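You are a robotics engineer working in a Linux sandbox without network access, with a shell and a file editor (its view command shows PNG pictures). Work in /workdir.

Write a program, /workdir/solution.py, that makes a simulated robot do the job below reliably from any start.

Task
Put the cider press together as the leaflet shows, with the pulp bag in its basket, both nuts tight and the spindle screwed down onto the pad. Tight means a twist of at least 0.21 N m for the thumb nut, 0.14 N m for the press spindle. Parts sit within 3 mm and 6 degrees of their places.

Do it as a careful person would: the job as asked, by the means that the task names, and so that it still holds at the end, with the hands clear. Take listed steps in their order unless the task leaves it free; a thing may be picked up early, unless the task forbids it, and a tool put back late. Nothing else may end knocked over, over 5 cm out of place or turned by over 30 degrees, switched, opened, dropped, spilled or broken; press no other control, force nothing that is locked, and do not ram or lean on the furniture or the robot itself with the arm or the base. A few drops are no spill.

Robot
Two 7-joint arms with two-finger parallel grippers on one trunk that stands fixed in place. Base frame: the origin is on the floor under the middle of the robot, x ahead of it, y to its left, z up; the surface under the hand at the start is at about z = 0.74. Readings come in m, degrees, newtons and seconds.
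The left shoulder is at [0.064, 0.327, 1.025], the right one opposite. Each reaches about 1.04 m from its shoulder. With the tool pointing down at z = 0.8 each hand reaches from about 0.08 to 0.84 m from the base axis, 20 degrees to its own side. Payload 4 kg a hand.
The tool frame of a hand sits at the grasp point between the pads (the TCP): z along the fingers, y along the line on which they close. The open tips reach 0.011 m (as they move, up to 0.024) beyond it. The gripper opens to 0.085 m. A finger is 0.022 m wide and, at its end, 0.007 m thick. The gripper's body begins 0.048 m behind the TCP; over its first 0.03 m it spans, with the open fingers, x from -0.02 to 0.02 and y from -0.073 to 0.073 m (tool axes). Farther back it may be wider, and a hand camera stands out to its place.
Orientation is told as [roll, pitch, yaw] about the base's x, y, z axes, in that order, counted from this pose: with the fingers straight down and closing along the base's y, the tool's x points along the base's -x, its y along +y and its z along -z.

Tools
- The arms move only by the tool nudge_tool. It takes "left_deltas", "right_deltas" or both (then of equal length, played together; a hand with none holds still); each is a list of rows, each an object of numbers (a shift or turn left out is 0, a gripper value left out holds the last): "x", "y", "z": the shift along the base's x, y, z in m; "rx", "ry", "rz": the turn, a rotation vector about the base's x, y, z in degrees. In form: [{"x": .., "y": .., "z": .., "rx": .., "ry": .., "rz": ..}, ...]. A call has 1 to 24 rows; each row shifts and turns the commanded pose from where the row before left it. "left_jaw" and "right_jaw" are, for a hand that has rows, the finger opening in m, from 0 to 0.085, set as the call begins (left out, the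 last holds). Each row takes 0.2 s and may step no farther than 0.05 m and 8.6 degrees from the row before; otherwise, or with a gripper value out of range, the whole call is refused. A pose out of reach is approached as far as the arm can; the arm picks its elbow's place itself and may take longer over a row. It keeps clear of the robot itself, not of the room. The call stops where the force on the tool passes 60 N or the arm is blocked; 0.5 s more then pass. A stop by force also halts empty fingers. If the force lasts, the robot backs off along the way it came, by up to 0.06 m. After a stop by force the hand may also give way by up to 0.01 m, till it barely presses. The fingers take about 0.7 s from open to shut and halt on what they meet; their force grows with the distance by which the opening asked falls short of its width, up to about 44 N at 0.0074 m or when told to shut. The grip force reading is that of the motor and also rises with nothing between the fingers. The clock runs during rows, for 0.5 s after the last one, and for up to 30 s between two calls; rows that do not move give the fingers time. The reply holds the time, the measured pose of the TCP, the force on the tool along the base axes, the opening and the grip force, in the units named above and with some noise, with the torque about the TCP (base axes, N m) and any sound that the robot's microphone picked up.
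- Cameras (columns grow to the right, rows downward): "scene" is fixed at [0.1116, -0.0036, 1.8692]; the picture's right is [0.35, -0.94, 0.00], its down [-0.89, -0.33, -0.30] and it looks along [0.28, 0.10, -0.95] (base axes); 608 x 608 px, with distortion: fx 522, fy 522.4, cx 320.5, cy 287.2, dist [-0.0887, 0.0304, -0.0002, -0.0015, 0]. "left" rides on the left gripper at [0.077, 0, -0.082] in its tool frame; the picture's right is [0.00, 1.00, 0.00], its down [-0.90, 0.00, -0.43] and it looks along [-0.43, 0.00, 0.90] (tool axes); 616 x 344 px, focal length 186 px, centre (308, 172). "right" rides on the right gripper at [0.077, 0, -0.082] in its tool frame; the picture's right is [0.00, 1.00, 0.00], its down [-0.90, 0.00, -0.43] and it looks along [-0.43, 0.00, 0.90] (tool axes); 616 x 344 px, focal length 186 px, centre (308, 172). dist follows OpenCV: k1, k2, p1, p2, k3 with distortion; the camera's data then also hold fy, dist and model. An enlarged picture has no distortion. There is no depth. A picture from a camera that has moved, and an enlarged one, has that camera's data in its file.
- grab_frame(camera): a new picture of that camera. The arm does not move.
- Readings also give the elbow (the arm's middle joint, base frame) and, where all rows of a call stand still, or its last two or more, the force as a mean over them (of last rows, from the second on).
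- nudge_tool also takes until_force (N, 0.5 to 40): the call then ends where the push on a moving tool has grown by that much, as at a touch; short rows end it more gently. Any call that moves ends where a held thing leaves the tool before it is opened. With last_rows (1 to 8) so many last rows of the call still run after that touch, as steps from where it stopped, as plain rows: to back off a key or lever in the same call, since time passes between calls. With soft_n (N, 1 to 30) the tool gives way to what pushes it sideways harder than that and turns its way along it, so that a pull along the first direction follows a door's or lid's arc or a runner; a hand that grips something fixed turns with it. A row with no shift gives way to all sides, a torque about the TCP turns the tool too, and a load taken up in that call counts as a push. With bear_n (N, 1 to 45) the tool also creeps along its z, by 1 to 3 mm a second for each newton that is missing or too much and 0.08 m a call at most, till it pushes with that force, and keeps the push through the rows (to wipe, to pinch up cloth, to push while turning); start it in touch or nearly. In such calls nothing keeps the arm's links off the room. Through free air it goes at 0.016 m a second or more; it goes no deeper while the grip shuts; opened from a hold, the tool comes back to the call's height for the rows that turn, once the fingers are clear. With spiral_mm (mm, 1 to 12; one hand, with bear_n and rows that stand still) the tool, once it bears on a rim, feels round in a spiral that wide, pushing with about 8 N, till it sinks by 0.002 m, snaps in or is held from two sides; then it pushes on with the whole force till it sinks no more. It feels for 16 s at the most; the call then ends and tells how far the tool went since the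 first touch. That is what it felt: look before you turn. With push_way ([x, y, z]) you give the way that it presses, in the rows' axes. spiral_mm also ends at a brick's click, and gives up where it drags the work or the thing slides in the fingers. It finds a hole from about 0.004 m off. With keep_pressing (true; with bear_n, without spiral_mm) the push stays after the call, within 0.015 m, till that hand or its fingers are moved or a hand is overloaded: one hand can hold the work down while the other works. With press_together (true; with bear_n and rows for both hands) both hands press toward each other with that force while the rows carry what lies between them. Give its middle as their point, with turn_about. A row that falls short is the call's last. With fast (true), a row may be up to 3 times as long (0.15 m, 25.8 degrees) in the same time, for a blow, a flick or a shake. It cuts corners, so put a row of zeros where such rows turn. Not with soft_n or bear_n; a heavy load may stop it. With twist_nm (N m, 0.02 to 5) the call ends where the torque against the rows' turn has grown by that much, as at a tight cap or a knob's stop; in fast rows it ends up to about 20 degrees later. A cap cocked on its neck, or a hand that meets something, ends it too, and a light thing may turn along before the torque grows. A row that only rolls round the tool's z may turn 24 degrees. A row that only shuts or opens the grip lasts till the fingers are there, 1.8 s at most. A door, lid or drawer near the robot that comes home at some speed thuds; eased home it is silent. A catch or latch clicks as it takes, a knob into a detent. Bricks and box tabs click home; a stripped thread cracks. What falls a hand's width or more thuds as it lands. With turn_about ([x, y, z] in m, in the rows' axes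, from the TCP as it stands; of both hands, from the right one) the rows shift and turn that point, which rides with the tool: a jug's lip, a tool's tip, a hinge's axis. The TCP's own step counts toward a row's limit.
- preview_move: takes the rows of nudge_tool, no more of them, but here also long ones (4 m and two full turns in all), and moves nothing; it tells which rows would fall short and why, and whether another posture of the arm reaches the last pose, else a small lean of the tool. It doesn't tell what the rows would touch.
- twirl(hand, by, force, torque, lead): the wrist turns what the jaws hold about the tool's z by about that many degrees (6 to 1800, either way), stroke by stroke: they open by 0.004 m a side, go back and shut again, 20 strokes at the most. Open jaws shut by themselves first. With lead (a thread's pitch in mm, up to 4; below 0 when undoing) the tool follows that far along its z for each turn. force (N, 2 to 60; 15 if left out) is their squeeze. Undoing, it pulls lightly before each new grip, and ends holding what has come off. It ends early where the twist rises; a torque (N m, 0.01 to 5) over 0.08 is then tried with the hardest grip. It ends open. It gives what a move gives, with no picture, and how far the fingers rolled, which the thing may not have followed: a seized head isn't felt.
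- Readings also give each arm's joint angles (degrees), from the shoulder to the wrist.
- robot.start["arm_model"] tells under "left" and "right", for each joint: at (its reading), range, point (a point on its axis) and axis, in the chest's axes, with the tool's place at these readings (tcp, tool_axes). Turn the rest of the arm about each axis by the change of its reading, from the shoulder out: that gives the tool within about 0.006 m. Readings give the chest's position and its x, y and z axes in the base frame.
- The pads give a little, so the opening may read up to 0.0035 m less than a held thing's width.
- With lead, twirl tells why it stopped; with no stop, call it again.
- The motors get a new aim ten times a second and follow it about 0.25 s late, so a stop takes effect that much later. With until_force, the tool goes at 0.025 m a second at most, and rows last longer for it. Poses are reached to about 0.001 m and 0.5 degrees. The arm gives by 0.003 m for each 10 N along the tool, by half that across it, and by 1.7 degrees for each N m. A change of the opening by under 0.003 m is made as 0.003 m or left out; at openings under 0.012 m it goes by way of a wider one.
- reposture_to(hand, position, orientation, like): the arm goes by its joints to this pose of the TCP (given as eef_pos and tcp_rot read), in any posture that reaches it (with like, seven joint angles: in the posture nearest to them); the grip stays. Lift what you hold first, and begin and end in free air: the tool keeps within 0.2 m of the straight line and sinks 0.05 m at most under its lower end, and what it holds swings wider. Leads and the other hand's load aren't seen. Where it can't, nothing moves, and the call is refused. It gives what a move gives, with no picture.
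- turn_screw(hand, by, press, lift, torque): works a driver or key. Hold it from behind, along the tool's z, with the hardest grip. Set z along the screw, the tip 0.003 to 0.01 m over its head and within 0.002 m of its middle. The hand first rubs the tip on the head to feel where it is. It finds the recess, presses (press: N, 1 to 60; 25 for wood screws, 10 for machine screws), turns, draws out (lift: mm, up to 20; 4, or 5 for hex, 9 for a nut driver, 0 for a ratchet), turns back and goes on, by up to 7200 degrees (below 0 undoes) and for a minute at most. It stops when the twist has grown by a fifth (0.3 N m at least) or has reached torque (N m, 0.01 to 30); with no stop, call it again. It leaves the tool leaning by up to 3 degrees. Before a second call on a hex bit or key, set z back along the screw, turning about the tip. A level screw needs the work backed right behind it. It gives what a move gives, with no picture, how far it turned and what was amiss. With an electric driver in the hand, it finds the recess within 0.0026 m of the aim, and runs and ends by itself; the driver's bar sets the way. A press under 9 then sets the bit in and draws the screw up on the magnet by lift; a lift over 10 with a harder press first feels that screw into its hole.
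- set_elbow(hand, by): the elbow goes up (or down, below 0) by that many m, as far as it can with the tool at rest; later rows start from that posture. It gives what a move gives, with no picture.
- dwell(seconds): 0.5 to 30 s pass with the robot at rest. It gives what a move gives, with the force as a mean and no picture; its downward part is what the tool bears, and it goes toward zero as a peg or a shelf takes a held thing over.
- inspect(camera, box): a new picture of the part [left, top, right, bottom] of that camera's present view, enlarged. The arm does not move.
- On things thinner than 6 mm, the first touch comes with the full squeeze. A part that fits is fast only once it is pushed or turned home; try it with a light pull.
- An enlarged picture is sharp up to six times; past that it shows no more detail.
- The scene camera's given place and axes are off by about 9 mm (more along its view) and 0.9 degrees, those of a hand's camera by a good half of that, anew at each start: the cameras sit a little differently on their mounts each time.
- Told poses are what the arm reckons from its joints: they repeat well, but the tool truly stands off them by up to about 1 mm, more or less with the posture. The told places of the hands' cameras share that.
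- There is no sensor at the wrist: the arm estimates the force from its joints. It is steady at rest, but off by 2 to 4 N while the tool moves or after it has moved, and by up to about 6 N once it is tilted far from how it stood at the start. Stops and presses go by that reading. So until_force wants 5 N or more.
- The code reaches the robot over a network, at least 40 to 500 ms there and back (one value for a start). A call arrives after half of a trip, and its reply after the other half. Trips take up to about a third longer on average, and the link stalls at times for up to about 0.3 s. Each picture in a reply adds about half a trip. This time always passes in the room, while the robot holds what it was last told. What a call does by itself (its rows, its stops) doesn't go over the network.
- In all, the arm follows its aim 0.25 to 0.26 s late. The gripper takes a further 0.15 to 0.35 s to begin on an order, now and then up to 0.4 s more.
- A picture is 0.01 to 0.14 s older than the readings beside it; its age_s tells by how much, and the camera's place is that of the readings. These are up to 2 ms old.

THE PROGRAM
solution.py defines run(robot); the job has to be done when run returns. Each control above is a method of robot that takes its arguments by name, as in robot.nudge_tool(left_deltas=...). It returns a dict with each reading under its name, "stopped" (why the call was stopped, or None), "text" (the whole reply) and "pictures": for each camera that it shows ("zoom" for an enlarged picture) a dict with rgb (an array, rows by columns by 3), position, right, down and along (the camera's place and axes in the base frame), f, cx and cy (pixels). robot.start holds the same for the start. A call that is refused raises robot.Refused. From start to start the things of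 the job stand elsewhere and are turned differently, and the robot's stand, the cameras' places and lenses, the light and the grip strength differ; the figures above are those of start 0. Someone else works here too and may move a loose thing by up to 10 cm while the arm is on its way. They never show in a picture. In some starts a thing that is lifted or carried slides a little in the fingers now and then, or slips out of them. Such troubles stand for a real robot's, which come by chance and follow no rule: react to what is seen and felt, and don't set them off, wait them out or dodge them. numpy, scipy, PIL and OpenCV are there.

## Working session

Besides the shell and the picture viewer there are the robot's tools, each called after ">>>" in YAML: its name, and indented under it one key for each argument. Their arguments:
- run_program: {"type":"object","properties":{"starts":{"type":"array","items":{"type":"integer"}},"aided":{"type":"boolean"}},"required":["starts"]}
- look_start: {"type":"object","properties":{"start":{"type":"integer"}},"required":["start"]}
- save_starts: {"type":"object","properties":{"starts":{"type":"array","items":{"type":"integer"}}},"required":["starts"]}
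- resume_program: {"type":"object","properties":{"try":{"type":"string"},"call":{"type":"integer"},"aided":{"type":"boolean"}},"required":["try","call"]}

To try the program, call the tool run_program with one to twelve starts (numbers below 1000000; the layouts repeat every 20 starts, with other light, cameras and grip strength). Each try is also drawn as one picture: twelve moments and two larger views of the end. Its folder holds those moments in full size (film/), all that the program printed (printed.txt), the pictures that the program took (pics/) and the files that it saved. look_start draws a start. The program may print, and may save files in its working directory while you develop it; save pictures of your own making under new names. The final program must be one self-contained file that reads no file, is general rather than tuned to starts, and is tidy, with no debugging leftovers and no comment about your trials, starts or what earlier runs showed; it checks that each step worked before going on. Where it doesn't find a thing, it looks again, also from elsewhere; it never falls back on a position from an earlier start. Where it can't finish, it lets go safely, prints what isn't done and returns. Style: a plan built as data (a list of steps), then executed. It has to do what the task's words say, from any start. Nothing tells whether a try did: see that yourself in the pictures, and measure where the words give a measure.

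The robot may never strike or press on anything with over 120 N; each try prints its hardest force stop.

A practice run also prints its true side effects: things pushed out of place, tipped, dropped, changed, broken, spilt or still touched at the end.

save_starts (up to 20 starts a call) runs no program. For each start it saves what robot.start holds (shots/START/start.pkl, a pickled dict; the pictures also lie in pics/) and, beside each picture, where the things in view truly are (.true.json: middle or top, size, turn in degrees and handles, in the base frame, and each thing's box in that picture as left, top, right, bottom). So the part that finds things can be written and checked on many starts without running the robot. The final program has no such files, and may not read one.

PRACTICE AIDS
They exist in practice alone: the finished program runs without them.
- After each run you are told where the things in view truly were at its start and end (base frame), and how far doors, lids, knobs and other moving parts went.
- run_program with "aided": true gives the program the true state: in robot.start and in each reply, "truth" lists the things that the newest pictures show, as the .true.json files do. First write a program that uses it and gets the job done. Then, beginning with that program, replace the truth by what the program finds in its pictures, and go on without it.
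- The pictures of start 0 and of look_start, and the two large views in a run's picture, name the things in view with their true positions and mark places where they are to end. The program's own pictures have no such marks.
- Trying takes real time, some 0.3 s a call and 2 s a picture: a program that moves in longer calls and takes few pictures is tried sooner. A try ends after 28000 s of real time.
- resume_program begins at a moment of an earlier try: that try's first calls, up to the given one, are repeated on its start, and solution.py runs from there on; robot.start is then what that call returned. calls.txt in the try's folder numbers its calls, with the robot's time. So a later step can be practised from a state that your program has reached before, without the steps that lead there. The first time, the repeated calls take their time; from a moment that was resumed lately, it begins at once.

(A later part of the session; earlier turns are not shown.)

```bash
cd /workdir && cat dbg.py build.py dev.py; cat tmp/off.py; cat tmp/c9.py; cat tmp/v3.py; cat S L
```

```text
# ---- development harness
import pickle, time as _time, traceback, base64, zlib
np.set_printoptions(suppress=True, linewidth=200, precision=4)
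_print = print
def log(*a):
    with open('log.txt', 'a') as f: f.write(' '.join(str(x) for x in a).replace('array', '') + '\n')
def print(*a): log('PRINT', *a); _print(*a)
PICS = []; STATE = {'n': 0, 'truth': None, 'job': None}
def short(v):
    if isinstance(v, list) and v and isinstance(v[0], dict):
        return f"{len(v)}r" + str([round(sum(r.get(k, 0) for r in v) * m, 1) for k, m in (('x', 1e3), ('y', 1e3), ('z', 1e3), ('rx', 1), ('ry', 1), ('rz', 1))]).replace(' ', '')
    return round(v, 4) if isinstance(v, float) else v
class Spy:
    def __init__(s, robot): s.r = robot; s.start = robot.start; s.Refused = robot.Refused; STATE['truth'] = robot.start.get('truth')
    def __getattr__(s, name):
        def call(**k):
            r = getattr(s.r, name)(**k); STATE['n'] += 1
            if r.get('truth'): STATE['truth'] = r['truth']
            h = k.get('hand') or k.get('camera') or ('left' if 'left_deltas' in k else 'right')
            t = f"  #{STATE['n']} {name[:6]} {h[0]} " + ' '.join(f"{a.replace(h + '_', '')}={short(v)}" for a, v in k.items() if a not in ('hand', 'camera', 'like', 'position', 'orientation'))
            if h + '_eef_pos' in r:
                arm = [a for a in STATE['job'].arms if a.side == h][0]
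                R = Rotation.from_euler('xyz', r[h + '_tcp_rot'], degrees=True).as_matrix() @ TOOL_DOWN
                t += f" t={r['time_s']} p={(1e3 * (r[h + '_eef_pos'] - arm.offset)).round(1)} e={(1e3 * (r[h + '_eef_pos'] - arm.offset - arm.aim[:3, 3])).round(1)}{rotvec(R @ arm.aim[:3, :3].T).round(1)} F={np.round(r[h + '_ft_force']).astype(int)} Tz={r[h + '_wrist_torque'][2]} w={r[h + '_gripper_width'] * 1e3:.1f} q={np.round(r[h + '_joint angles']).astype(int)}"
                extra = (r['text'].split('chest axes')[-1] + '\n').split('\n', 1)[-1]
                extra = ' | '.join(l for l in extra.split('\n') if l.strip() and not l.startswith('truth') and l != r['stopped'])[:400]
                if r['stopped'] or extra: t += f" STOP={(r['stopped'] or '').replace('the force on the tool changed by as much as was asked', 'felt').split('; the commanded')[0][:140]} {extra}"
            log(' '.join(t.split()).replace('[ ', '['))
            return r
        return call
def d6(a, b):
    D = inverse(a) @ b
    return np.r_[1e3 * D[:3, 3], rotvec(D[:3, :3])].round(1)
def true_of(thing):
    T = [t for t in STATE['truth'] or [] if t['name'] == thing.kind.name and 'centre' in t]
    if not T: return ''
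    c = apply(thing.pose, thing.kind.shape.corners().mean(0) * ([1, 1, 1] if thing.kind is BASE else UP)); t = min(T, key=lambda t: np.linalg.norm(t['centre'] - c))
    return f"true-est {(1e3 * (t['centre'] - c)).round(1)} yaw {wrap(t['yaw'] - yaw_of(thing.pose), thing.kind.period or 1):.1f} tilt {t.get('tilt')} c {t['centre']}"
def after(cls, name, fn):
    old = getattr(cls, name)
    def new(s, *a, **k):
        t0 = _time.process_time(); pre = fn.pre(s, *a, **k) if hasattr(fn, 'pre') else None
        r = old(s, *a, **k); fn(s, r, pre, _time.process_time() - t0, *a, **k); return r
    setattr(cls, name, new)
def _pic(s, v, pre, dt, *a, **k):
    PICS.append(dict(n=STATE['n'], hand=s.side, jpg=cv2.imencode('.png', v.rgb)[1], f=v.f, centre=v.centre, told=v.told, mount=s.mount.copy(), w=s.opening, held=s.held and (s.held.kind.name, s.hold),
                     things=[(t.kind.name, t.pose.copy(), t.held) for t in s.scene.things], truth=STATE['truth']))
after(Arm, 'picture', _pic)
after(Job, 'calibrate', lambda s, r, pre, dt, arm, v: log('CAL', arm.side, d6(np.eye(4), arm.mount), np.round(rotvec(arm.mount[:3, :3]), 2), f'{dt:.1f}s'))
after(Job, 'survey', lambda s, r, pre, dt: [log('FOUND', t.kind.name, t.pose[:3, 3].round(3), round(yaw_of(t.pose)), round(lean_of(t.pose)), true_of(t)) for t in s.scene.things if t.kind is not STAVE])
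def _loc(s, r, pre, dt, t, v): log('LOCATE', t.kind.name, d6(pre, t.pose), true_of(t), f'{dt:.1f}s')
_loc.pre = lambda s, t, v: t.pose
after(Job, 'locate', _loc)
def _hold(s, r, pre, dt, arm, v): log('HOLD', f'{dt:.1f}s', d6(np.eye(4), frame([0, 0, -0.018]) @ arm.hold @ inverse(pre) @ frame([0, 0, 0.018])), true_of(Thing(arm.held.kind, v.tool @ arm.hold)), 'PRIOR', true_of(Thing(arm.held.kind, v.tool @ pre)).split(' tilt')[0])
_hold.pre = lambda s, arm, v: arm.hold
after(Job, 'check_hold', _hold)
after(Job, 'choose', lambda s, g, pre, dt, t, p: log('CHOOSE', t.kind.name, g.arm.side, g.grip.point, 'yaw', round(yaw_of(g.tool)), 'lean', round(lean_of(g.tool)), 'final' if g.place is p else ('stage', s.seat(g.place)[:3, 3], round(lean_of(s.seat(g.place)))), f'{dt:.1f}s'))
after(Job, 'lower', lambda s, r, pre, dt, arm, p, tool, *a: log('LOWER', r, (1e3 * (arm.pose[:3, 3] - tool[:3, 3])).round(1)))
after(Job, 'sits', lambda s, r, pre, dt, t, p, v: log('CONFIRM', t.kind.name, r, d6(most_like(p.entries(s.seat(p)), t.pose), t.pose), true_of(t)))
after(Job, 'catch_thread', lambda s, r, pre, dt, arm, p: log('THREAD', r, (1e3 * (arm.held.pose[:3, 3] - s.seat(p)[:3, 3])).round(1)))
after(Job, 'touch_top', lambda s, r, pre, dt, arm, t, y: log('TOUCH', round(1e3 * (t.pose[2, 3] - s.seat(t.place)[2, 3]), 1)))
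after(Job, 'seek', lambda s, r, pre, dt, t: log('SEEK', t.kind.name, t.pose[:3, 3].round(3), round(yaw_of(t.pose)), round(lean_of(t.pose)), true_of(t)))
def _lu(s, r, pre, dt, arm, p, tool): log('LINEUP', d6(tool, r), f'{dt:.1f}s')
after(Job, 'line_up', _lu)
_fit = fit
def fit(shape, pose, views, doubt, *a, **k):
    p, sh = _fit(shape, pose, views, doubt, *a, **k)
    if STATE.get('verbose') and (any(shape is t.mark for t in TARGETS + [RACK_HOLE] if t) or k.get('widths', (0,))[0] == 8): log('   fit', 'tip' if 'widths' in k else 'mark', d6(pose, p), round(sh, 2))
    if k.get('pad_views'): log('   calfit', round(sh, 2))
    return p, sh
_refine = refine
def refine(kind, pose, views, *a, **k):
    p, sh = _refine(kind, pose, views, *a, **k)
    if STATE.get('verbose') and kind is not RACK: log('   refine', kind.name, d6(pose, p), round(sh, 2))
    return p, sh
KINDS = {k.name: k for k in list(globals().values()) if isinstance(k, Kind)}
TARGETS = [s.details[0] if s.details else None for s in PLAN]
def snapshot(job, k):
    T = job.scene.things
    return dict(k=k, n=STATE['n'], fence=job.scene.fence, outline=job.outline, start=STATE['start'],
                things=[(t.kind.name, t.pose, T.index(t.on) if t.on else None, TARGETS.index(t.place) if t.place else None, job.arms.index(t.arm) if t.arm else None) for t in T],
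                arms=[dict(mount=a.mount.copy(), offset=a.offset, aim=a.aim) for a in job.arms])
RESUME = None; SNAPS = {}; LAST = 99; SKIP = False
_init = Job.__init__
def _new_init(job, spy):
    snap = STATE['snap'] = RESUME and pickle.loads(zlib.decompress(base64.b64decode(RESUME)))
    now = spy.start
    if snap: spy.start = snap['start']
    STATE['start'] = {k: v for k, v in spy.start.items() if k not in ('pictures', 'truth', 'text')}
    STATE['start']['pictures'] = {h: {**spy.start['pictures'][h], 'rgb': np.zeros((9, 9, 3), np.uint8)} for h in ('left', 'right')}
    _init(job, spy); STATE['job'] = job
    if snap:
        STATE['n'] = snap['n']; job.scene.fence = snap['fence']; job.outline = snap['outline']
        job.scene.things = [Thing(KINDS[t[0]], t[1]) for t in snap['things']]
        for t, d in zip(job.scene.things, snap['things']):
            t.on = None if d[2] is None else job.scene.things[d[2]]
            t.place = None if d[3] is None else TARGETS[d[3]]; t.arm = None if d[4] is None else job.arms[d[4]]
        job.scene.surveyed = True
        for a, d in zip(job.arms, snap['arms']):
            a.mount[:] = d['mount']; a.offset = d['offset']; a.aim = d['aim']
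        r = now if 'left_eef_pos' in now else spy.dwell(seconds=0.5)
        for a in job.arms:
            a.note(r)
            if snap.get('sync'): a.aim = a.pose
Job.__init__ = _new_init
_perform = Job.perform
def _new_perform(job, step):
    k = [s is step for s in PLAN].index(True)
    if STATE['snap'] and k < STATE['snap']['k'] or k > LAST: return
    if k: SNAPS[k] = snapshot(job, k); STATE['verbose'] = True
    if k == LAST: return extra(job)
    if SKIP and step.action is Job.tighten: return
    log('STEP', k, step.text, 'after call', STATE['n'], 'cpu', round(_time.process_time()))
    try: _perform(job, step)
    except Exception:
        log(traceback.format_exc()); raise
Job.perform = _new_perform
_run = run
def run(robot):
    try: _run(Spy(robot))
    except Exception:
        log(traceback.format_exc()); _print(traceback.format_exc()[-600:])
    pickle.dump(dict(pics=PICS, snaps=SNAPS), open('log.pkl', 'wb'))
def extra(job): pass
#!/usr/bin/env python3
"""build.py [final] | [last=K] [resume=runs/xxx:K] [extra=file]"""
import sys,glob,pickle,zlib,base64
a=dict(x.split('=') if '=' in x else (x,1) for x in sys.argv[1:])
s='\n'.join(open(f).read() for f in sorted(glob.glob('/workdir/src/[a-z]_*.py')))
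if 'final' not in a:
    s+=open('/workdir/dbg.py').read()
    if 'last' in a: s+=f"\nLAST={a['last']}\n"
    if 'skip' in a: s+='\nSKIP=True\n'
    if 'resume' in a:
        d,k=a['resume'].split(':'); sn=pickle.load(open(d+'/log.pkl','rb'))['snaps'][int(k)]
        if 'call' in a: sn['n']=int(a['call']); sn['sync']=True
        s+=f"\nRESUME={base64.b64encode(zlib.compress(pickle.dumps(sn)))!r}\n"; print('resume at call',sn['n'])
    if 'extra' in a: s+=open(a['extra']).read()
open('/workdir/solution.py','w').write(s); compile(s,'solution.py','exec')
import glob,pickle,sys
for f in sorted(glob.glob('/workdir/src/[a-y]_*.py')): exec(compile(open(f).read(),f,'exec'))
from show import tile
np.set_printoptions(precision=4,suppress=True,linewidth=160)
def overlay(v,items,blockers=(),scale=1):
    a=v.rgb.astype(float); im=(255*np.clip(a/np.percentile(a,99.7),0,1)**0.8).astype(np.uint8)
    if scale!=1: im=cv2.resize(im,None,fx=scale,fy=scale,interpolation=cv2.INTER_CUBIC)
    for k,(s,T) in enumerate(items):
        o=v.outline(s,T,list(blockers)+[x for j,x in enumerate(items) if j!=k],400)[0]
        for p in v.project(apply(T,o))[0]: 
            x,y=np.rint((p+0.5)*scale-0.5).astype(int); im[y,x]=(255,0,255); im[min(y+1,im.shape[0]-1),x]=(255,0,255)
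    return im
def crop(v,im,s,T,pad=15):
    p=v.project(apply(T,s.corners()))[0]; a=np.clip(p.min(0)-pad,0,v.size-2).astype(int); b=np.clip(p.max(0)+pad,a+2,v.size).astype(int)
    return im[a[1]:b[1],a[0]:b[0]]
KINDS = {k.name: k for k in list(globals().values()) if isinstance(k, Kind)}
def logpics(run):
    return {p['n']: p for p in pickle.load(open(f'/workdir/runs/{run}/log.pkl', 'rb'))['pics']}
def as_view(p, mount=None):
    t = p['told']
    pic = dict(rgb=cv2.imdecode(p['jpg'], 1), f=p['f'], cx=p['centre'][0] + .5, cy=p['centre'][1] + .5, right=t[:3, 0], down=t[:3, 1], along=t[:3, 2], position=t[:3, 3])
    return View(pic, p['mount'].copy() if mount is None else mount, p['w'], [(KINDS[p['held'][0]].shape, p['held'][1])] if p['held'] else [])
def drawn(p, scale=1, names=None, pads=True):
    v = as_view(p)
    items = [(KINDS[n].shape, v.tool @ p['held'][1] if h and p['held'] else T) for n, T, h in p['things'] if names is None or n in names]
    return overlay(v, items + [(pads_shape(v.opening), v.tool)] * pads, scale=scale)
from dev import *
import re
class R0:
    class Refused(Exception): pass
    def __init__(s,start): s.start=start
def offjob(run,k):
    sn=pickle.load(open(f'/workdir/runs/{run}/log.pkl','rb'))['snaps'][k]
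    job=Job(R0(sn['start'])); sc=job.scene
    sc.fence=sn['fence']; job.outline=sn['outline']; sc.surveyed=True
    T=[s.details[0] if s.details else None for s in PLAN]
    sc.things=[Thing(KINDS[t[0]],t[1]) for t in sn['things']]
    for t,d in zip(sc.things,sn['things']):
        t.on=None if d[2] is None else sc.things[d[2]]; t.place=None if d[3] is None else T[d[3]]; t.arm=None if d[4] is None else job.arms[d[4]]
    for a,d in zip(job.arms,sn['arms']): a.mount[:]=d['mount']; a.offset=d['offset']; a.aim=a.pose=d['aim']
    return job
def lastq(run,side,upto=10**9):
    q=None
    for l in open(f'/workdir/runs/{run}/log.txt'):
        m=re.match(r'#(\d+) \w+ (\w) .* w=([\d.]+) q=\[([^]]*)\]',l)
        if m and m[2]==side[0] and int(m[1])<=upto: q=np.array(m[4].split(),float),float(m[3])/1000
    return q
def why(arm,goal,opening):
    old=arm.linkage.follows
    def follow(path,joints,lim,room):
        L=arm.linkage
        for i,pose in enumerate(path):
            j=L.solve(pose,joints)
            if j is None: print('   ik fail',i,len(path),pose[:3,3]); return None
            joints=j; m=np.minimum(joints-L.limits[:,0],L.limits[:,1]-joints); pts=L.forward(joints)[1]
            g=room.gap(room.vast,np.eye(4),np.linspace(pts[3],pts[5],6))
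            if m.min()<0 or g<0.06: print('   fail',i,len(path),pose[:3,3],joints.round(),m.argmin(),round(g,3)); return None
        return joints,1
    arm.linkage.follows=follow
    r=arm.route(goal,opening); arm.linkage.follows=old
    return r
from dev import *
import re
def flip(kind,P): return P@frame([0,0,kind.shape.high[2]],turn([180,0,0]))
def both(kind,P,V):
    a=refine(kind,P,V,(),3)[1]
    F=flip(kind,P); F=sweep(kind.shape,F,V,(3,3,0,0,0,0)); b=fit(kind.shape,F,V,(3,3,0,0,0,0))[1]
    return round(a,2),round(b,2)
Q=logpics('026_start23')
for ns in ([498,500],[502],[586]):
    ns=[min(Q,key=lambda k:abs(k-n)) for n in ns]
    t=[t for t in Q[ns[0]]['truth'] if t['name']=='thumb nut'][0]
    print(ns,t.get('tilt'),both(NUT,frame([*t['centre'][:2],TABLE]),[as_view(Q[n]) for n in ns]))
for kind in (NUT,PAD):
  R=[]
  for f in sorted(glob.glob('runs/026_*/log.txt')):
    run=f.split('/')[1]; Q=logpics(run); n=None
    for l in open(f):
        m=re.match(r'#(\d+) inspec',l)
        if m: n=int(m[1])
        if l.startswith('LOCATE '+kind.name) and not (run.endswith('23') and n>490):
            p=Q[n]; v=as_view(p); P=min([T for nm,T,h in p['things'] if nm==kind.name],key=lambda T:apart(T,v.tool))
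            R.append(both(kind,P,[v]))
  print(kind.name,R)
Q=logpics('026_start23')
n=[k for k in Q if k<482 and Q[k]['held'] and Q[k]['held'][0]=='thumb nut'][0]
for k in (n,511):
    v=as_view(Q[k]); P=v.tool@Q[k]['held'][1]
    print(k,[round(max(fit(NUT.shape,raised(X,-d/1000),[v],NUT.play)[1] for d in (0,3,6,9)),2) for X in (P,flip(NUT,P))])
from dev import *
import sys
Q=logpics(sys.argv[1]); ns=list(Q); print(ns)
a=sys.argv[2:]
sel=[int(x) for x in a] if a and int(a[0])>0 else ns[int(a[0]) if a else -6:][:6]
tile([drawn(Q[n]) for n in sel],'tmp/o.png',2,1,1)
#!/bin/bash
# S run step [width]: short log of one step
awk -v k=$2 '/^STEP/{on=($2==k)} on' runs/$1/log.txt | sed 's/ q=\[[^]]* \([-0-9]*\)\]/ q7=\1/; s/ t=[0-9.]*//; s/nudge_ //; s/deltas=//; s/stopped in row [0-9]* ([a-z]* hand): //; s/until_force/uf/; s/-0\.0\b/0/g; s/0\.0\b/0/g' | grep -v inspec | grep -E -v '^#[0-9]+ . [^ ]* (jaw=[0-9.]* )?(uf=8 )?p=[^S]*$' | sed 's/  */ /g' | cut -c1-${3:-190}
#!/bin/bash
# L run : short log (no plain moves)
sed 's/ q=\[[^]]* \([-0-9]*\)\]/ q7=\1/' runs/$1/log.txt | grep -v inspec | grep -E -v '^#[0-9]+ nudge_ . deltas=[^ ]* (jaw=[0-9.]* )?(until_force=8 )?t=[^S]*$' | cut -c1-${2:-300}
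```

```bash
cd /workdir && cat tmp/tw.py; python3 tmp/tw.py 2>&1 | tail -60; cat tmp/sim.py; cat tmp/simall; cat tmp/c7.py; nproc
```

```text
import re,glob,sys
for f in sorted(glob.glob('/workdir/runs/02[2-9]_*/log.txt')):
    last={}
    for l in open(f):
        m=re.match(r'#(\d+) (\w+) (\w) .* q=\[([^]]*)\]',l)
        if not m: continue
        q=[int(x) for x in m[4].split()]
        if m[2]=='twirl':
            r=re.search(r'rolled: ([\d.]+) \| strokes: (\d+)',l); t=float(re.search(r' t=([\d.]+)',l)[1])
            p=re.search(r' p=\[([^]]*)\]',l)[1].split()
            print(f.split('/')[3][:11],m[1],m[3],p[:2],last[m[3]][0][0::2],'->',q[0::2],r and (r[1],r[2]),'T' if 'torque asked' in l else '',round(t-last[m[3]][1]))
        last[m[3]]=(q,float(re.search(r' t=([\d.]+)',l)[1]))
026_start25 518 r ['308.2', '-4.'] [30, -31, 14, 67] -> [48, -7, 3, -32] ('463.0', '5') T 42
026_start25 633 l ['427.4', '-8.1'] [30, -20, 10, -88] -> [19, -42, 23, 82] ('720.0', '5')  50
026_start25 642 l ['426.9', '-8.3'] [43, 0, 0, -80] -> [22, -37, 21, 84] ('720.0', '5')  50
026_start25 654 l ['426.5', '-8.3'] [45, 4, -2, -78] -> [38, -7, 3, -35] ('96.0', '3') T 16
026_start26 427 r ['509.5', '77.1'] [31, -26, 19, 70] -> [47, 13, -10, -94] ('720.0', '5')  50
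026_start26 435 r ['509.3', '77.8'] [31, -25, 19, 70] -> [48, 14, -10, -94] ('720.0', '5')  51
026_start26 443 r ['509.3', '78.'] [32, -25, 19, 70] -> [40, -6, 5, -12] ('443.0', '5') T 42
026_start26 497 r ['492.8', '-157.7'] [6, -23, 12, 70] -> [42, 31, -16, -86] ('720.0', '5')  52
026_start26 508 r ['492.7', '-157.1'] [14, -11, 5, 76] -> [41, 30, -16, -85] ('720.0', '5')  51
026_start26 520 r ['493.', '-157.4'] [12, -14, 7, 74] -> [49, 43, -23, -125] ('446.0', '4') T 34
026_start26 567 l ['501.', '-40.3'] [39, -1, 0, -80] -> [26, -32, 21, 88] ('720.0', '5')  50
026_start26 576 l ['500.8', '-40.9'] [44, 8, -5, -77] -> [27, -29, 20, 88] ('720.0', '5')  50
026_start26 585 l ['500.8', '-40.6'] [44, 10, -6, -76] -> [39, -2, 1, -29] ('98.0', '3') T 16
026_start27 413 r ['578.7', '36.2'] [28, -22, 17, 72] -> [40, 14, -10, -95] ('720.0', '5')  51
026_start27 423 r ['578.6', '36.1'] [28, -21, 16, 73] -> [40, 14, -11, -94] ('720.0', '5')  50
026_start27 432 r ['578.8', '36.6'] [28, -20, 16, 73] -> [32, -7, 5, 5] ('483.0', '5') T 44
026_start27 481 r ['355.3', '-39.1'] [23, -30, 14, 67] -> [71, 37, -15, -84] ('720.0', '5')  53
026_start27 489 r ['355.3', '-38.9'] [44, -1, 0, 80] -> [71, 37, -16, -84] ('720.0', '5')  53
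026_start27 499 r ['355.', '-38.9'] [43, -1, 0, 80] -> [79, 50, -22, -113] ('430.0', '4') T 34
026_start27 606 l ['469.2', '-0.7'] [40, 2, -1, -79] -> [21, -34, 20, 85] ('720.0', '5')  50
026_start27 616 l ['469.3', '-1.3'] [43, 6, -3, -77] -> [21, -33, 19, 86] ('720.0', '5')  50
026_start27 625 l ['469.4', '-1.1'] [44, 8, -4, -77] -> [38, -2, 1, -37] ('94.0', '3') T 16
026_start28 429 l ['590.8', '104.6'] [25, 5, -3, -77] -> [10, -29, 21, 87] ('720.0', '5')  50
026_start28 438 l ['591.1', '105.7'] [29, 12, -8, -74] -> [10, -28, 20, 87] ('720.0', '5')  51
026_start28 447 l ['591.6', '104.6'] [30, 14, -9, -73] -> [18, -10, 7, 19] ('452.0', '5') T 43
026_start28 505 r ['361.3', '45.8'] [32, -30, 17, 66] -> [68, 26, -14, -86] ('720.0', '5')  52
026_start28 513 r ['361.2', '46.2'] [40, -17, 10, 72] -> [68, 27, -15, -87] ('720.0', '5')  52
026_start28 524 r ['361.3', '46.1'] [40, -16, 9, 73] -> [78, 42, -24, -132] ('445.0', '4') T 35
026_start28 627 l ['476.9', '75.4'] [21, -16, 8, -86] -> [7, -41, 21, 83] ('720.0', '5')  50
026_start28 635 l ['477.1', '75.1'] [32, 1, -1, -79] -> [10, -36, 18, 86] ('720.0', '5')  51
026_start28 645 l ['477.', '75.3'] [34, 5, -3, -77] -> [21, -16, 8, 10] ('71.0', '3') T 15
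026_start29 412 r ['355.3', '-62.5'] [16, -36, 15, 66] -> [69, 36, -15, -83] ('720.0', '5')  53
026_start29 421 r ['355.5', '-62.4'] [41, -1, 0, 80] -> [68, 36, -15, -83] ('720.0', '5')  53
026_start29 429 r ['355.', '-62.7'] [40, -2, 1, 80] -> [81, 54, -23, -128] ('455.0', '4') T 35
026_start29 479 r ['377.9', '172.3'] [54, -8, 6, 77] -> [64, 14, -10, -93] ('720.0', '5')  50
026_start29 488 r ['377.7', '172.4'] [46, -26, 18, 70] -> [63, 12, -8, -95] ('720.0', '5')  50
026_start29 499 r ['378.1', '172.6'] [45, -28, 21, 68] -> [52, -13, 9, -1] ('483.0', '5') T 44
026_start29 572 l ['366.1', '56.6'] [30, -15, 5, -84] -> [5, -52, 20, 81] ('720.0', '5')  50
026_start29 581 l ['366.4', '57.'] [32, -13, 4, -84] -> [5, -51, 20, 81] ('720.0', '5')  50
026_start29 590 l ['366.4', '56.4'] [33, -12, 4, -84] -> [19, -31, 11, 12] ('71.0', '4') T 24
026_start30 434 r ['541.1', '2.2'] [24, -23, 16, 70] -> [43, 16, -11, -93] ('720.0', '5')  50
026_start30 442 r ['541.2', '2.1'] [23, -24, 17, 70] -> [42, 16, -11, -92] ('720.0', '5')  50
026_start30 451 r ['541.6', '2.3'] [23, -25, 18, 69] -> [33, -4, 3, -17] ('454.0', '5') T 45
026_start30 503 r ['318.2', '80.3'] [37, -34, 20, 64] -> [63, 8, -4, -97] ('720.0', '5')  50
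026_start30 512 r ['318.3', '80.3'] [36, -35, 20, 63] -> [63, 7, -4, -97] ('720.0', '5')  50
026_start30 522 r ['318.2', '80.2'] [36, -36, 21, 62] -> [54, -6, 3, -50] ('463.0', '5') T 43
026_start30 534 r ['318.7', '80.3'] [43, -24, 14, 21] -> [56, -4, 2, -52] ('139.0', '3') T 18
026_start30 635 l ['426.8', '40.3'] [64, 39, -17, -64] -> [12, -43, 21, 82] ('720.0', '5')  51
026_start30 643 l ['426.5', '40.1'] [37, -2, 1, -80] -> [12, -42, 21, 83] ('720.0', '5')  50
026_start30 654 l ['426.8', '40.'] [37, -1, 0, -79] -> [22, -24, 11, 18] ('83.0', '4') T 25
026_start30 664 l ['426.6', '40.3'] [31, -11, 5, -36] -> [18, -32, 15, 52] ('253.0', '4') T 35
026_start38 422 r ['425.6', '218.2'] [48, -30, 25, 71] -> [58, 6, -5, -98] ('720.0', '5')  50
026_start38 431 r ['425.8', '217.9'] [50, -21, 18, 74] -> [59, 9, -8, -97] ('720.0', '5')  50
026_start38 440 r ['425.4', '217.7'] [51, -19, 16, 74] -> [55, -5, 4, -11] ('482.0', '5') T 45
026_start38 497 l ['425.4', '-18.3'] [46, 4, -2, -78] -> [22, -37, 23, 82] ('720.0', '5')  50
026_start38 505 l ['425.3', '-18.5'] [47, 6, -3, -76] -> [23, -36, 23, 82] ('720.0', '5')  49
026_start38 514 l ['424.8', '-18.4'] [48, 7, -4, -76] -> [16, -50, 32, 129] ('436.0', '5') T 42
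026_start38 565 l ['424.', '99.2'] [35, 4, -1, -78] -> [4, -41, 17, 85] ('720.0', '5')  50
026_start38 575 l ['424.3', '100.2'] [29, -4, 1, -81] -> [2, -43, 18, 84] ('720.0', '5')  50
026_start38 584 l ['424.5', '99.6'] [29, -4, 1, -80] -> [15, -25, 10, 16] ('72.0', '4') T 23
"""kinematic dry run of the planner on jittered layouts: sim.py SEED0 SEED1"""
from dev import *
import glob,time,traceback
import builtins
class Fake:
    class Refused(Exception): pass
    def __init__(s,start): s.start=start; s.ev=[]; s.width=None; s.n=0
    def bind(s,job):
        s.job=job; s.A={a.side:a for a in job.arms}; s.q={a.side:a.home_joints.copy() for a in job.arms}; s.cmd={a.side:a.home.copy() for a in job.arms}; s.w={a.side:0.085 for a in job.arms}
        for a in job.arms: a.offset=np.zeros(3); a.note(s.reply()); a.aim=a.pose
    def reply(s,stopped=None):
        r={'stopped':stopped}
        for h in s.q:
            r[h+'_eef_pos']=s.cmd[h][:3,3].copy(); r[h+'_tcp_rot']=Rotation.from_matrix(s.cmd[h][:3,:3]@TOOL_DOWN).as_euler('xyz',degrees=True); r[h+'_joint angles']=s.q[h]; r[h+'_gripper_width']=s.w[h]
        return r
    def nudge_tool(s,**k):
        h='left' if 'left_deltas' in k else 'right'; a=s.A[h]; L=a.linkage; s.n+=1
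        if h+'_jaw' in k: s.w[h]=max(k[h+'_jaw'],s.width or 0) if k[h+'_jaw']==0 else k[h+'_jaw']
        assert 1<=len(k[h+'_deltas'])<=24
        for r in k[h+'_deltas']:
            d=np.array([r['x'],r['y'],r['z']]); v=np.array([r['rx'],r['ry'],r['rz']])
            assert np.linalg.norm(d)<=0.05 and np.linalg.norm(v)<=8.6,(d,v)
            p=frame(s.cmd[h][:3,3]+d,turn(v)@s.cmd[h][:3,:3]); q=L.solve(p,s.q[h])
            if q is None or (abs(q)>L.limits[:,1]+2).any() or q[3]<4: s.ev.append(f'short {h} {None if q is None else q.round()}'); continue
            s.cmd[h],s.q[h]=p,q
            room=s.job.scene.room(*s.skip); g=room.gap(room.tight,p,hand_dots(round(s.w[h],3))[1])
            if g<0: s.ev.append(f'hit {g:.3f} {p[:3,3].round(3)} {[f.name for f in traceback.extract_stack()][-6:-2]}')
        return s.reply()
    skip=()
    def reposture_to(s,hand,position,orientation,like):
        s.q[hand]=np.array(like); s.cmd[hand]=s.A[hand].home.copy(); return s.reply()
    def twirl(s,**k): return s.reply()
class Dry(Job):
    def locate(s,t,v): pass
    def relocate(s,*a): pass
    def check_hold(s,*a): pass
    def confirm(s,*a): pass
    def look_round(s,arm,thing,*a):
        v=Job.look_round(s,arm,thing,*a)
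        if len(v)<2: s.robot.ev.append(f'views {len(v)}')
        return v
    def close_on(s,thing,g):
        s.robot.width=g.grip.width/1000-0.001; s.robot.skip=(thing,); s.log.append(f"{thing.kind.name[-4:]}:{g.arm.side[0]}{round(lean_of(g.tool))}"+('' if g.place.on else 'T')+('R' if g.place is RACK_HOLE else '') if lean_of(g.tool)>1 or not g.place.on or g.place is RACK_HOLE else g.arm.side[0])
        Job.close_on(s,thing,g); s.robot.width=None; s.robot.skip=()
    def line_up(s,arm,place,tool):
        for o in place.stands: arm.travel(arm.above(raised(tool,place.lead+0.015)@frame(o)))
        return tool
    def lower(s,arm,place,tool,search):
        arm.glide(at_height(tool,arm.aim[2,3])); arm.glide(tool); return True
    def catch_thread(s,arm,place):
        n=len(s.robot.ev); th=arm.held; p=th.pose; Job.catch_thread(s,arm,place); th.pose=p; return True
    def let_go(s,arm,on=None):
        s.robot.skip=(arm.held,); Job.let_go(s,arm,on); s.robot.skip=()
    def touch_top(s,arm,thing):
        thing.pose=s.seat(thing.place); s.robot.skip=(thing,)
        try: Job.touch_top(s,arm,thing)
        except Missing: pass
Arm.picture=lambda s,*a: None
Arm.wrench=lambda s,t: s.play([s.aim@frame(yaw=y) for y in range(2,50,2)]) or True
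def layouts():
    out={}
    for d in sorted(glob.glob('runs/02[2-9]_start*')+glob.glob('runs/0[3-9]*_start*')):
        try: sn=pickle.load(open(d+'/log.pkl','rb'))['snaps'][1]
        except Exception: continue
        out[int(d.split('start')[1].split('_')[0])%20]=sn
    return out
def jitter(sc,rng,amount):
    for t in list(sc.things):
        if t.on or t.kind in (LEAFLET,APPLE): continue
        for _ in range(30):
            old=t.pose; c=middle_of(t.kind,old)*[1,1,0]
            spin=rng.uniform(-1,1)*{RACK:20,BEAM:30}.get(t.kind,180)
            new=frame(c+np.r_[rng.uniform(-amount,amount,2),0],yaw=spin)@frame(-c)@old
            if t.kind is SPINDLE: new=frame(middle_of(t.kind,new)*[1,1,0]+UP*TABLE,yaw=rng.uniform(0,360))@t.kind.rests[int(rng.random()<0.7)]
            room=sc.room(t,*sc.carried_by(t)); pts=apply(new,t.kind.dots)
            if (room.grid.read(grown(room.tight,7),pts)<TABLE+0.002).all() and pts[:,0].min()>0.21: sc.move(t,new); break
if __name__=='__main__':
    import os
    if os.path.exists('tmp/lay.pkl'): LAY=pickle.load(open('tmp/lay.pkl','rb'))
    else: LAY=layouts(); pickle.dump(LAY,open('tmp/lay.pkl','wb'))
    for seed in range(int(sys.argv[1]),int(sys.argv[2])):
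        rng=np.random.default_rng(seed); key=sorted(LAY)[seed%len(LAY)]; sn=LAY[key]
        rob=Fake(sn['start']); job=Dry(rob); rob.bind(job); sc=job.scene; job.log=[]
        sc.fence=sn['fence']; job.outline=sn['outline']; sc.surveyed=True
        sc.things=[Thing(KINDS[t[0]],t[1]) for t in sn['things']]
        for t,d in zip(sc.things,sn['things']): t.on=None if d[2] is None else sc.things[d[2]]
        if seed>=len(LAY): jitter(sc,rng,0.05)
        t0=time.time(); res='ok'; notes=[]
        print0=builtins.print; builtins.print=lambda *a: notes.append(' '.join(map(str,a)))
        for k,st in enumerate(PLAN[1:],1):
            n=len(rob.ev)
            try: job.perform(st)
            except Exception as e: res=f'FAIL {k} {e!r}' if isinstance(e,Setback) else traceback.format_exc(); break
            finally:
                if rob.ev[n:]: notes.append(f'[{k}] {len(rob.ev)-n}x {rob.ev[n]}')
        builtins.print=print0
        print(seed,'L',key,res,f'{time.time()-t0:.0f}s',' '.join(x for x in job.log if len(x)>1),'|'.join(dict.fromkeys(notes))[:400],flush=True)
#!/bin/bash
m=$((($1+$2)/2))
(OMP_NUM_THREADS=1 ./py tmp/sim.py $1 $m > tmp/s1.txt &  OMP_NUM_THREADS=1 ./py tmp/sim.py $m $2 > tmp/s2.txt; wait); cat tmp/s1.txt tmp/s2.txt | grep -c ' ok '; cat tmp/s1.txt tmp/s2.txt | grep -E 'FAIL|: the|: there|\[|Error|[0-9][0-9]s ' | cut -c1-260
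from dev import *
D=pickle.load(open('runs/026_start21/log.pkl','rb')); sn=D['snaps'][1]; M={'left':sn['arms'][0]['mount'],'right':sn['arms'][1]['mount']}
P=[p for p in D['pics'] if p['n']<=sn['n'] and abs((p['told'])[2,3]-1.14)<0.01]
V=[as_view(p,M[p['hand']]) for p in P]; print(len(V))
T=[(KINDS[t[0]],t[1]) for t in sn['things']]
for k,X in T:
    if k is not STAVE: print(k.name,X[:2,3])
bl=[(a.shape,b) for a,b in T[:[k for k,_ in T].index(BAG)]]
for s,g in guesses(BAG,V,Scene.area,bl,6): print(round(s,2),g[:2,3],refine(BAG,g,V,bl)[1])
print(refine(BAG,frame([0.277,0.621,TABLE]),V,bl))
tile([overlay(v,[(k.shape,X) for k,X in T]) for v in V],'tmp/o.png',2,1,1)
2
```

```bash
cd /workdir && awk '/^#6(4[3-9]|5[0-9]|6[0-9]|7[0-9]) |TOUCH/' runs/026_start30/log.txt | tail -34 | cut -c1-420; echo; awk '/^#5(2[2-9]|3[0-9]|4[0-5]) /' runs/026_start30/log.txt | cut -c1-420
```

```text
#648 nudge_ l deltas=1r[0.0,0.0,8.0,0.0,0.0,0.0] t=1510.7 p=[426. 40.1 1005.6] e=[-0.1 -0.2 0.3][-0.1 -0.1 -0. ] F=[3 1 -3] Tz=-0.09 w=0.0 q=[38 24 -1 84 1 72 -80]
TOUCH 0.1
#649 nudge_ l deltas=1r[0.0,0.0,0.0,0.0,0.0,0.0] jaw=0.042 t=1512.3 p=[426.1 40. 1005.6] e=[0. -0.3 0.3][-0.1 -0.1 -0. ] F=[3 1 -3] Tz=-0.09 w=42.4 q=[38 24 -1 84 1 72 -80]
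#650 nudge_ l deltas=4r[0.6,-0.0,-12.9,-0.2,0.1,-0.1] until_force=8 t=1513.9 p=[426.4 39.9 992.3] e=[-0.3 -0.4 -0.1][0.1 -0.2 0.1] F=[2 0 1] Tz=-0.11 w=42.4 q=[38 24 -1 86 1 70 -80]
#651 nudge_ l deltas=1r[0.2,0.3,0.0,-0.1,0.1,-0.1] t=1515.0 p=[426.9 40.8 992.3] e=[0. 0.3 -0.1][-0.2 0. 0.2] F=[2 0 0] Tz=-0.12 w=42.4 q=[37 24 -1 86 0 70 -79]
#652 nudge_ l deltas=1r[-0.2,-0.4,0.0,0.2,-0.1,-0.1] t=1516.0 p=[426.3 39.7 992.7] e=[-0.4 -0.4 0.2][-0.1 -0.1 -0. ] F=[3 0 -1] Tz=-0.05 w=42.4 q=[37 24 -1 86 0 70 -80]
#653 nudge_ l deltas=1r[0.3,0.4,-0.3,0.0,0.1,0.2] t=1517.0 p=[427. 40.7 992.4] e=[0. 0.2 0.2][-0.2 -0.2 -0.2] F=[2 0 -1] Tz=0.0 w=42.4 q=[37 24 -1 86 0 70 -79]
#654 twirl l by=720 force=15 torque=0.3 lead=4 t=1541.7 p=[426.8 40. 991.5] e=[-0.2 -0.5 -0.7][-0.1 0. -106.7] F=[3 1 -1] Tz=-0.23 w=37.6 q=[22 26 -24 85 11 71 18] STOP=the twist at the wrist rose to the torque asked for fingers rolled: 83.0 | strokes: 4 | stopped: the twist at the wrist rose to the torque asked for
#655 nudge_ l deltas=1r[0.0,0.0,0.0,0.0,0.0,0.0] jaw=0.042 t=1542.9 p=[426.8 40. 991.5] e=[0. 0. 0.][0. 0. 0.] F=[3 1 -1] Tz=-0.23 w=42.4 q=[22 26 -24 85 11 71 18]
#656 nudge_ l deltas=1r[0.0,0.0,16.8,0.0,0.0,0.0] t=1543.9 p=[426.7 40.1 1008.9] e=[-0.1 0.1 0.6][-0.1 -0. -0. ] F=[2 0 -3] Tz=-0.28 w=42.4 q=[22 26 -24 83 11 74 18]
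#657 nudge_ l deltas=14r[-0.1,0.3,0.1,-0.1,0.0,106.7] jaw=0.0 t=1547.5 p=[426.7 40.2 1008.7] e=[0. -0.1 0.3][-0. -0.1 0.1] F=[4 0 -2] Tz=-0.2 w=0.0 q=[38 23 -1 84 0 73 -80]
#658 nudge_ l deltas=13r[0.0,0.0,-24.0,-0.0,0.0,0.0] until_force=6 t=1550.1 p=[427.3 40. 996.5] e=[0.6 -0.3 12.1][-0. -0.1 -0. ] F=[2 2 2] Tz=-0.07 w=0.0 q=[38 24 -1 85 0 71 -80] STOP=stopped in row 9 (left hand): felt
#659 nudge_ l deltas=1r[0.0,0.0,8.0,0.0,0.0,0.0] t=1551.1 p=[427.2 39.9 1004.5] e=[-0.1 -0.1 0. ][-0.1 -0.1 -0. ] F=[2 0 -2] Tz=-0.25 w=0.0 q=[38 24 -1 84 0 72 -80]
TOUCH -0.7
#660 nudge_ l deltas=1r[0.0,0.0,0.0,0.0,0.0,0.0] jaw=0.042 t=1552.7 p=[427.2 39.9 1004.2] e=[-0.1 -0.1 -0.3][0. 0. 0.] F=[2 0 -2] Tz=-0.24 w=42.0 q=[38 24 -1 84 0 72 -80]
#661 nudge_ l deltas=4r[-0.6,0.3,-12.9,0.0,0.1,0.0] until_force=8 t=1554.5 p=[426.4 40.5 991.4] e=[-0.3 0.2 -0.2][-0. -0.1 -0. ] F=[1 -1 1] Tz=-0.14 w=42.0 q=[38 24 -1 86 0 70 -80]
#662 nudge_ l deltas=1r[0.0,0.0,0.0,0.0,0.0,0.0] jaw=0.0 t=1556.4 p=[426.5 40.3 991.6] e=[-0.2 0. 0. ][-0.1 -0.2 -0. ] F=[2 -2 0] Tz=-0.03 w=24.0 q=[38 24 -1 86 0 70 -80]
#663 nudge_ l deltas=24r[0.0,0.0,0.0,0.0,-0.0,-48.0] twist_nm=0.3 t=1565.6 p=[426.4 40.4 992. ] e=[-0.3 0.1 0.4][0.2 0.1 -0. ] F=[1 0 2] Tz=0.16 w=24.0 q=[31 25 -11 85 5 71 -36]
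#664 twirl l by=720 force=15 torque=0.3 lead=4 t=1600.7 p=[426.6 40.3 993.1] e=[-0.1 0. 1.5][-0. -0.2 -96.4] F=[1 1 1] Tz=0.01 w=37.2 q=[18 28 -32 85 15 72 52] STOP=the twist at the wrist rose to the torque asked for fingers rolled: 253.0 | strokes: 4 | stopped: the twist at the wrist rose to the torque asked for
#665 nudge_ l deltas=1r[0.0,0.0,0.0,0.0,0.0,0.0] jaw=0.042 t=1602.2 p=[426.6 40.2 993.1] e=[0. -0.1 0. ][0. 0. 0.] F=[1 1 1] Tz=0.01 w=42.4 q=[18 28 -32 85 15 72 52]
#666 nudge_ l deltas=1r[0.0,0.0,16.8,0.0,0.0,0.0] t=1603.2 p=[426.5 40.9 1010.3] e=[-0.1 0.6 0.4][-0. -0.1 0. ] F=[3 0 -1] Tz=-0.07 w=42.4 q=[18 27 -32 83 14 74 53]
#667 nudge_ l deltas=19r[0.1,-0.0,0.5,-0.0,0.1,144.4] jaw=0.0 t=1607.8 p=[426.3 39.8 1010.3] e=[-0.4 -0.5 -0.1][-0.1 -0.1 0.2] F=[2 0 0] Tz=-0.16 w=0.0 q=[38 23 0 84 0 73 -79]
#668 nudge_ l deltas=13r[0.0,0.0,-24.4,-0.0,0.0,0.0] until_force=6 t=1610.6 p=[426.4 40.5 996.3] e=[-0.3 0.2 10.3][-0. -0. 0.2] F=[2 1 2] Tz=-0.08 w=0.0 q=[38 24 0 85 0 71 -79] STOP=stopped in row 10 (left hand): felt
#669 nudge_ l deltas=1r[0.0,0.0,8.0,0.0,0.0,0.0] t=1611.6 p=[426.2 40.5 1004.7] e=[-0.2 0. 0.4][-0.1 -0.1 0. ] F=[3 1 -2] Tz=-0.21 w=0.0 q=[38 24 0 84 0 72 -79]
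TOUCH -0.9
#670 nudge_ l deltas=1r[0.0,0.0,0.0,0.0,0.0,0.0] jaw=0.042 t=1613.4 p=[426.1 40.5 1004.3] e=[-0.3 0. 0. ][0. 0. 0.] F=[2 1 -2] Tz=-0.21 w=42.4 q=[38 24 0 84 0 72 -79]
#671 nudge_ l deltas=4r[0.3,-0.2,-12.9,0.0,0.0,-0.2] until_force=8 t=1615.0 p=[427. 40.1 991.4] e=[0.3 -0.2 0. ][-0.1 0.1 0.2] F=[2 0 -1] Tz=0.06 w=42.4 q=[38 24 0 86 0 70 -79]
#672 nudge_ l deltas=1r[0.0,0.0,0.0,0.0,0.0,0.0] jaw=0.0 t=1617.0 p=[426.5 40.5 991.9] e=[-0.2 0.2 0.5][0.1 0.1 0.2] F=[0 2 -1] Tz=-0.01 w=24.0 q=[38 24 0 86 0 70 -79]
#673 nudge_ l deltas=24r[0.0,0.0,0.0,0.0,0.0,-48.0] twist_nm=0.3 t=1625.0 p=[427.1 40.3 991.9] e=[0.4 0. 0.5][0.2 -0.1 0.1] F=[2 0 0] Tz=0.03 w=24.0 q=[31 25 -10 85 5 70 -35]
#674 nudge_ l deltas=1r[0.0,0.0,0.0,0.0,0.0,0.0] jaw=0.042 t=1626.4 p=[427. 40.3 991.9] e=[0.3 0. 0.5][0.2 -0.1 0.1] F=[2 0 -1] Tz=-0.15 w=42.4 q=[31 25 -10 85 5 70 -35]
#675 nudge_ l deltas=2r[0.0,0.0,30.0,0.0,0.0,0.0] t=1627.6 p=[426.7 40.5 1022.1] e=[0. 0.2 0.7][0.1 -0.1 0.1] F=[1 1 0] Tz=-0.18 w=42.4 q=[31 23 -10 82 4 75 -35]
#676 nudge_ l deltas=14r[-6.7,409.7,58.6,0.0,0.0,-83.2] t=1631.4 p=[420. 450.6 1080.1] e=[0. 0.6 0.1][-0.3 0.1 -0.1] F=[0 0 0] Tz=-0.11 w=42.4 q=[-22 10 -3 89 0 81 108]
#677 repost l t=1633.3 p=[420.3 449.6 1080. ] e=[0.3 -0.4 0. ][-0.2 0.1 -0.1] F=[1 2 0] Tz=-0.05 w=42.4 q=[-36 11 -21 89 4 81 105]
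#678 nudge_ r deltas=1r[0.0,-0.5,0.2,0.2,-0.2,0.0] t=1634.3 p=[420. -450.4 1080. ] e=[-0. -0.4 0. ][-0.1 0.3 -0. ] F=[0 2 0] Tz=0.03 w=44.4 q=[-37 11 -23 89 4 81 104]

#522 twirl r by=720 force=15 torque=0.4 lead=1.25 t=1153.5 p=[318.2 80.2 939.3] e=[0.3 0.9 -0.3][0.6 0.4 -127. ] F=[0 2 1] Tz=-0.05 w=43.2 q=[54 29 -6 88 3 62 -50] STOP=the twist at the wrist rose to the torque asked for fingers rolled: 463.0 | strokes: 5 | stopped: the twist at the wrist rose to the torque asked for
#523 nudge_ r deltas=1r[0.0,0.0,0.0,0.0,0.0,0.0] jaw=0.044 t=1154.5 p=[318.2 80.2 939.3] e=[0. 0. 0.][0. 0. 0.] F=[0 2 1] Tz=-0.05 w=43.2 q=[54 29 -6 88 3 62 -50]
#524 nudge_ r deltas=2r[0.0,0.0,22.5,0.0,0.0,0.0] t=1155.7 p=[318.3 80. 961.6] e=[0.1 -0.2 -0.2][0. 0. 0.] F=[-2 2 0] Tz=-0.33 w=43.2 q=[54 28 -6 86 3 66 -49]
#525 nudge_ r deltas=16r[0.0,-0.2,0.4,-0.4,-0.1,127.0] jaw=0.0 t=1159.8 p=[319.2 80.3 961.7] e=[1. 0.3 -0.5][-0. 0.1 -0.1] F=[1 0 1] Tz=-0.03 w=0.0 q=[35 33 -36 84 20 69 63]
#526 nudge_ r deltas=13r[0.0,0.0,-24.0,0.0,0.0,0.0] until_force=6 t=1162.7 p=[319. 79.9 949.3] e=[0.8 -0.1 11.1][-0.1 0.2 -0.1] F=[2 2 2] Tz=-0.13 w=0.0 q=[36 34 -36 86 20 68 63] STOP=stopped in row 10 (right hand): felt
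#527 nudge_ r deltas=1r[0.0,0.0,8.0,0.0,0.0,0.0] t=1163.7 p=[318.8 79.9 957.3] e=[-0.2 0. 0. ][0.1 -0.1 -0. ] F=[0 1 0] Tz=-0.04 w=0.0 q=[35 33 -36 85 20 69 63]
#528 nudge_ r deltas=1r[0.0,0.0,0.0,0.0,0.0,0.0] jaw=0.044 t=1165.3 p=[318.9 79.8 957.4] e=[-0.1 -0.1 0.1][0.1 -0.1 -0. ] F=[0 1 0] Tz=-0.05 w=43.6 q=[35 33 -36 85 20 69 63]
#529 nudge_ r deltas=5r[-0.8,0.1,-18.9,0.1,-0.2,0.1] until_force=8 t=1167.1 p=[317.7 79.7 937.9] e=[-0.5 -0.3 -0.5][-0. 0.1 -0.1] F=[0 1 1] Tz=-0.27 w=43.6 q=[36 34 -36 87 21 66 62]
#530 nudge_ r deltas=1r[0.4,0.2,0.4,0.0,-0.1,0.1] t=1168.1 p=[317.8 80. 939.5] e=[-0.9 -0.2 0.7][0.2 -0.3 0. ] F=[1 2 2] Tz=-0.31 w=43.6 q=[36 34 -36 88 21 65 62]
#531 nudge_ r deltas=1r[0.4,-0.0,-0.9,-0.1,0.3,-0.1] t=1169.2 p=[318.5 80.3 937.3] e=[-0.5 0.2 -0.6][0.3 -0.5 0.2] F=[0 2 1] Tz=-0.26 w=43.6 q=[36 34 -36 87 21 65 62]
#532 nudge_ r deltas=1r[0.0,0.0,0.0,0.0,0.0,0.0] jaw=0.0 t=1171.1 p=[318.1 79.9 937.9] e=[-0.9 -0.2 0. ][-0.1 -0.4 0.4] F=[-1 1 0] Tz=-0.17 w=28.0 q=[36 34 -36 87 21 66 62]
#533 nudge_ r deltas=24r[0.0,0.0,0.0,-0.2,-0.1,-48.0] twist_nm=0.4 t=1179.1 p=[318.4 80.8 937.3] e=[-0.6 0.7 -0.6][-0.1 -0. 0.8] F=[1 2 1] Tz=0.17 w=28.0 q=[43 32 -24 87 14 64 21]
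#534 twirl r by=720 force=15 torque=0.4 lead=1.25 t=1197.6 p=[318.7 80.3 937.4] e=[-0.3 0.2 -0.5][-0.5 -0.6 -82.8] F=[0 2 0] Tz=-0.16 w=42.4 q=[56 30 -4 88 2 63 -52] STOP=the twist at the wrist rose to the torque asked for fingers rolled: 139.0 | strokes: 3 | stopped: the twist at the wrist rose to the torque asked for
#535 nudge_ r deltas=1r[0.0,0.0,0.0,0.0,0.0,0.0] jaw=0.044 t=1199.1 p=[318.7 80.3 937.4] e=[0. 0. 0.][0. 0. 0.] F=[0 2 0] Tz=-0.16 w=45.2 q=[56 30 -4 88 2 63 -52]
#536 nudge_ r deltas=2r[0.0,0.0,22.5,0.0,0.0,0.0] t=1200.3 p=[318.5 80.4 960.3] e=[-0.2 0.1 0.4][0. -0.1 0. ] F=[0 2 -1] Tz=-0.06 w=45.2 q=[56 28 -4 85 2 67 -52]
#537 nudge_ r deltas=17r[-0.5,-0.3,0.4,0.2,0.4,130.8] jaw=0.0 t=1204.6 p=[319.3 80.6 959.6] e=[1.1 0.6 -0.7][-0.1 0.1 0.4] F=[1 2 1] Tz=-0.18 w=0.0 q=[36 33 -36 84 20 69 64]
#538 nudge_ r deltas=13r[0.0,0.0,-24.0,-0.0,0.0,0.0] until_force=6 t=1207.3 p=[319. 80.5 949.2] e=[0.8 0.5 12.9][-0.1 0.1 0.3] F=[0 3 2] Tz=-0.13 w=0.0 q=[36 34 -35 86 20 68 63] STOP=stopped in row 9 (right hand): felt
#539 nudge_ r deltas=1r[0.0,0.0,8.0,0.0,0.0,0.0] t=1208.3 p=[318.8 80.5 957.6] e=[-0.2 0. 0.4][-0. -0. -0.1] F=[-1 2 1] Tz=-0.18 w=0.0 q=[36 33 -36 85 20 69 64]
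#540 nudge_ r deltas=1r[0.0,0.0,0.0,0.0,0.0,0.0] jaw=0.044 t=1210.1 p=[318.6 80.5 957.3] e=[-0.4 0. 0.1][0. 0. 0.] F=[-1 2 1] Tz=-0.19 w=44.0 q=[36 33 -36 85 20 69 64]
#541 nudge_ r deltas=5r[-0.8,-0.5,-18.9,0.1,-0.1,-0.3] until_force=8 t=1211.9 p=[318.2 79.8 937.9] e=[-0. -0.2 -0.4][0.1 -0.1 0.2] F=[0 1 1] Tz=-0.08 w=44.0 q=[36 34 -35 87 21 65 63]
#542 nudge_ r deltas=1r[0.0,0.0,0.0,0.0,0.0,0.0] jaw=0.0 t=1214.1 p=[318.3 79.9 938.1] e=[0.1 -0.1 -0.2][0.1 -0.1 0.5] F=[0 1 2] Tz=0.11 w=27.6 q=[36 34 -35 87 21 65 63]
#543 nudge_ r deltas=24r[0.0,0.0,0.0,0.0,-0.0,-48.0] twist_nm=0.4 t=1220.5 p=[318.5 80. 937.9] e=[0.3 0. -0.4][0.1 0. 4.8] F=[0 1 0] Tz=0.2 w=27.2 q=[42 32 -24 88 14 64 25] STOP=stopped in row 23 (right hand): the torque grew by the amount asked
#544 nudge_ r deltas=1r[0.0,0.0,0.0,0.0,0.0,0.0] jaw=0.044 t=1222.0 p=[318.5 80. 937.9] e=[0. 0. 0.][0. 0. -0.4] F=[0 2 0] Tz=0.02 w=44.4 q=[42 32 -24 88 14 64 25]
#545 nudge_ r deltas=3r[0.0,0.0,30.0,0.0,0.0,0.0] t=1223.5 p=[318.1 80.5 967.9] e=[-0.4 0.5 0. ][0.1 0. -0.3] F=[0 1 -2] Tz=-0.03 w=44.4 q=[42 30 -25 84 13 68 26]
```

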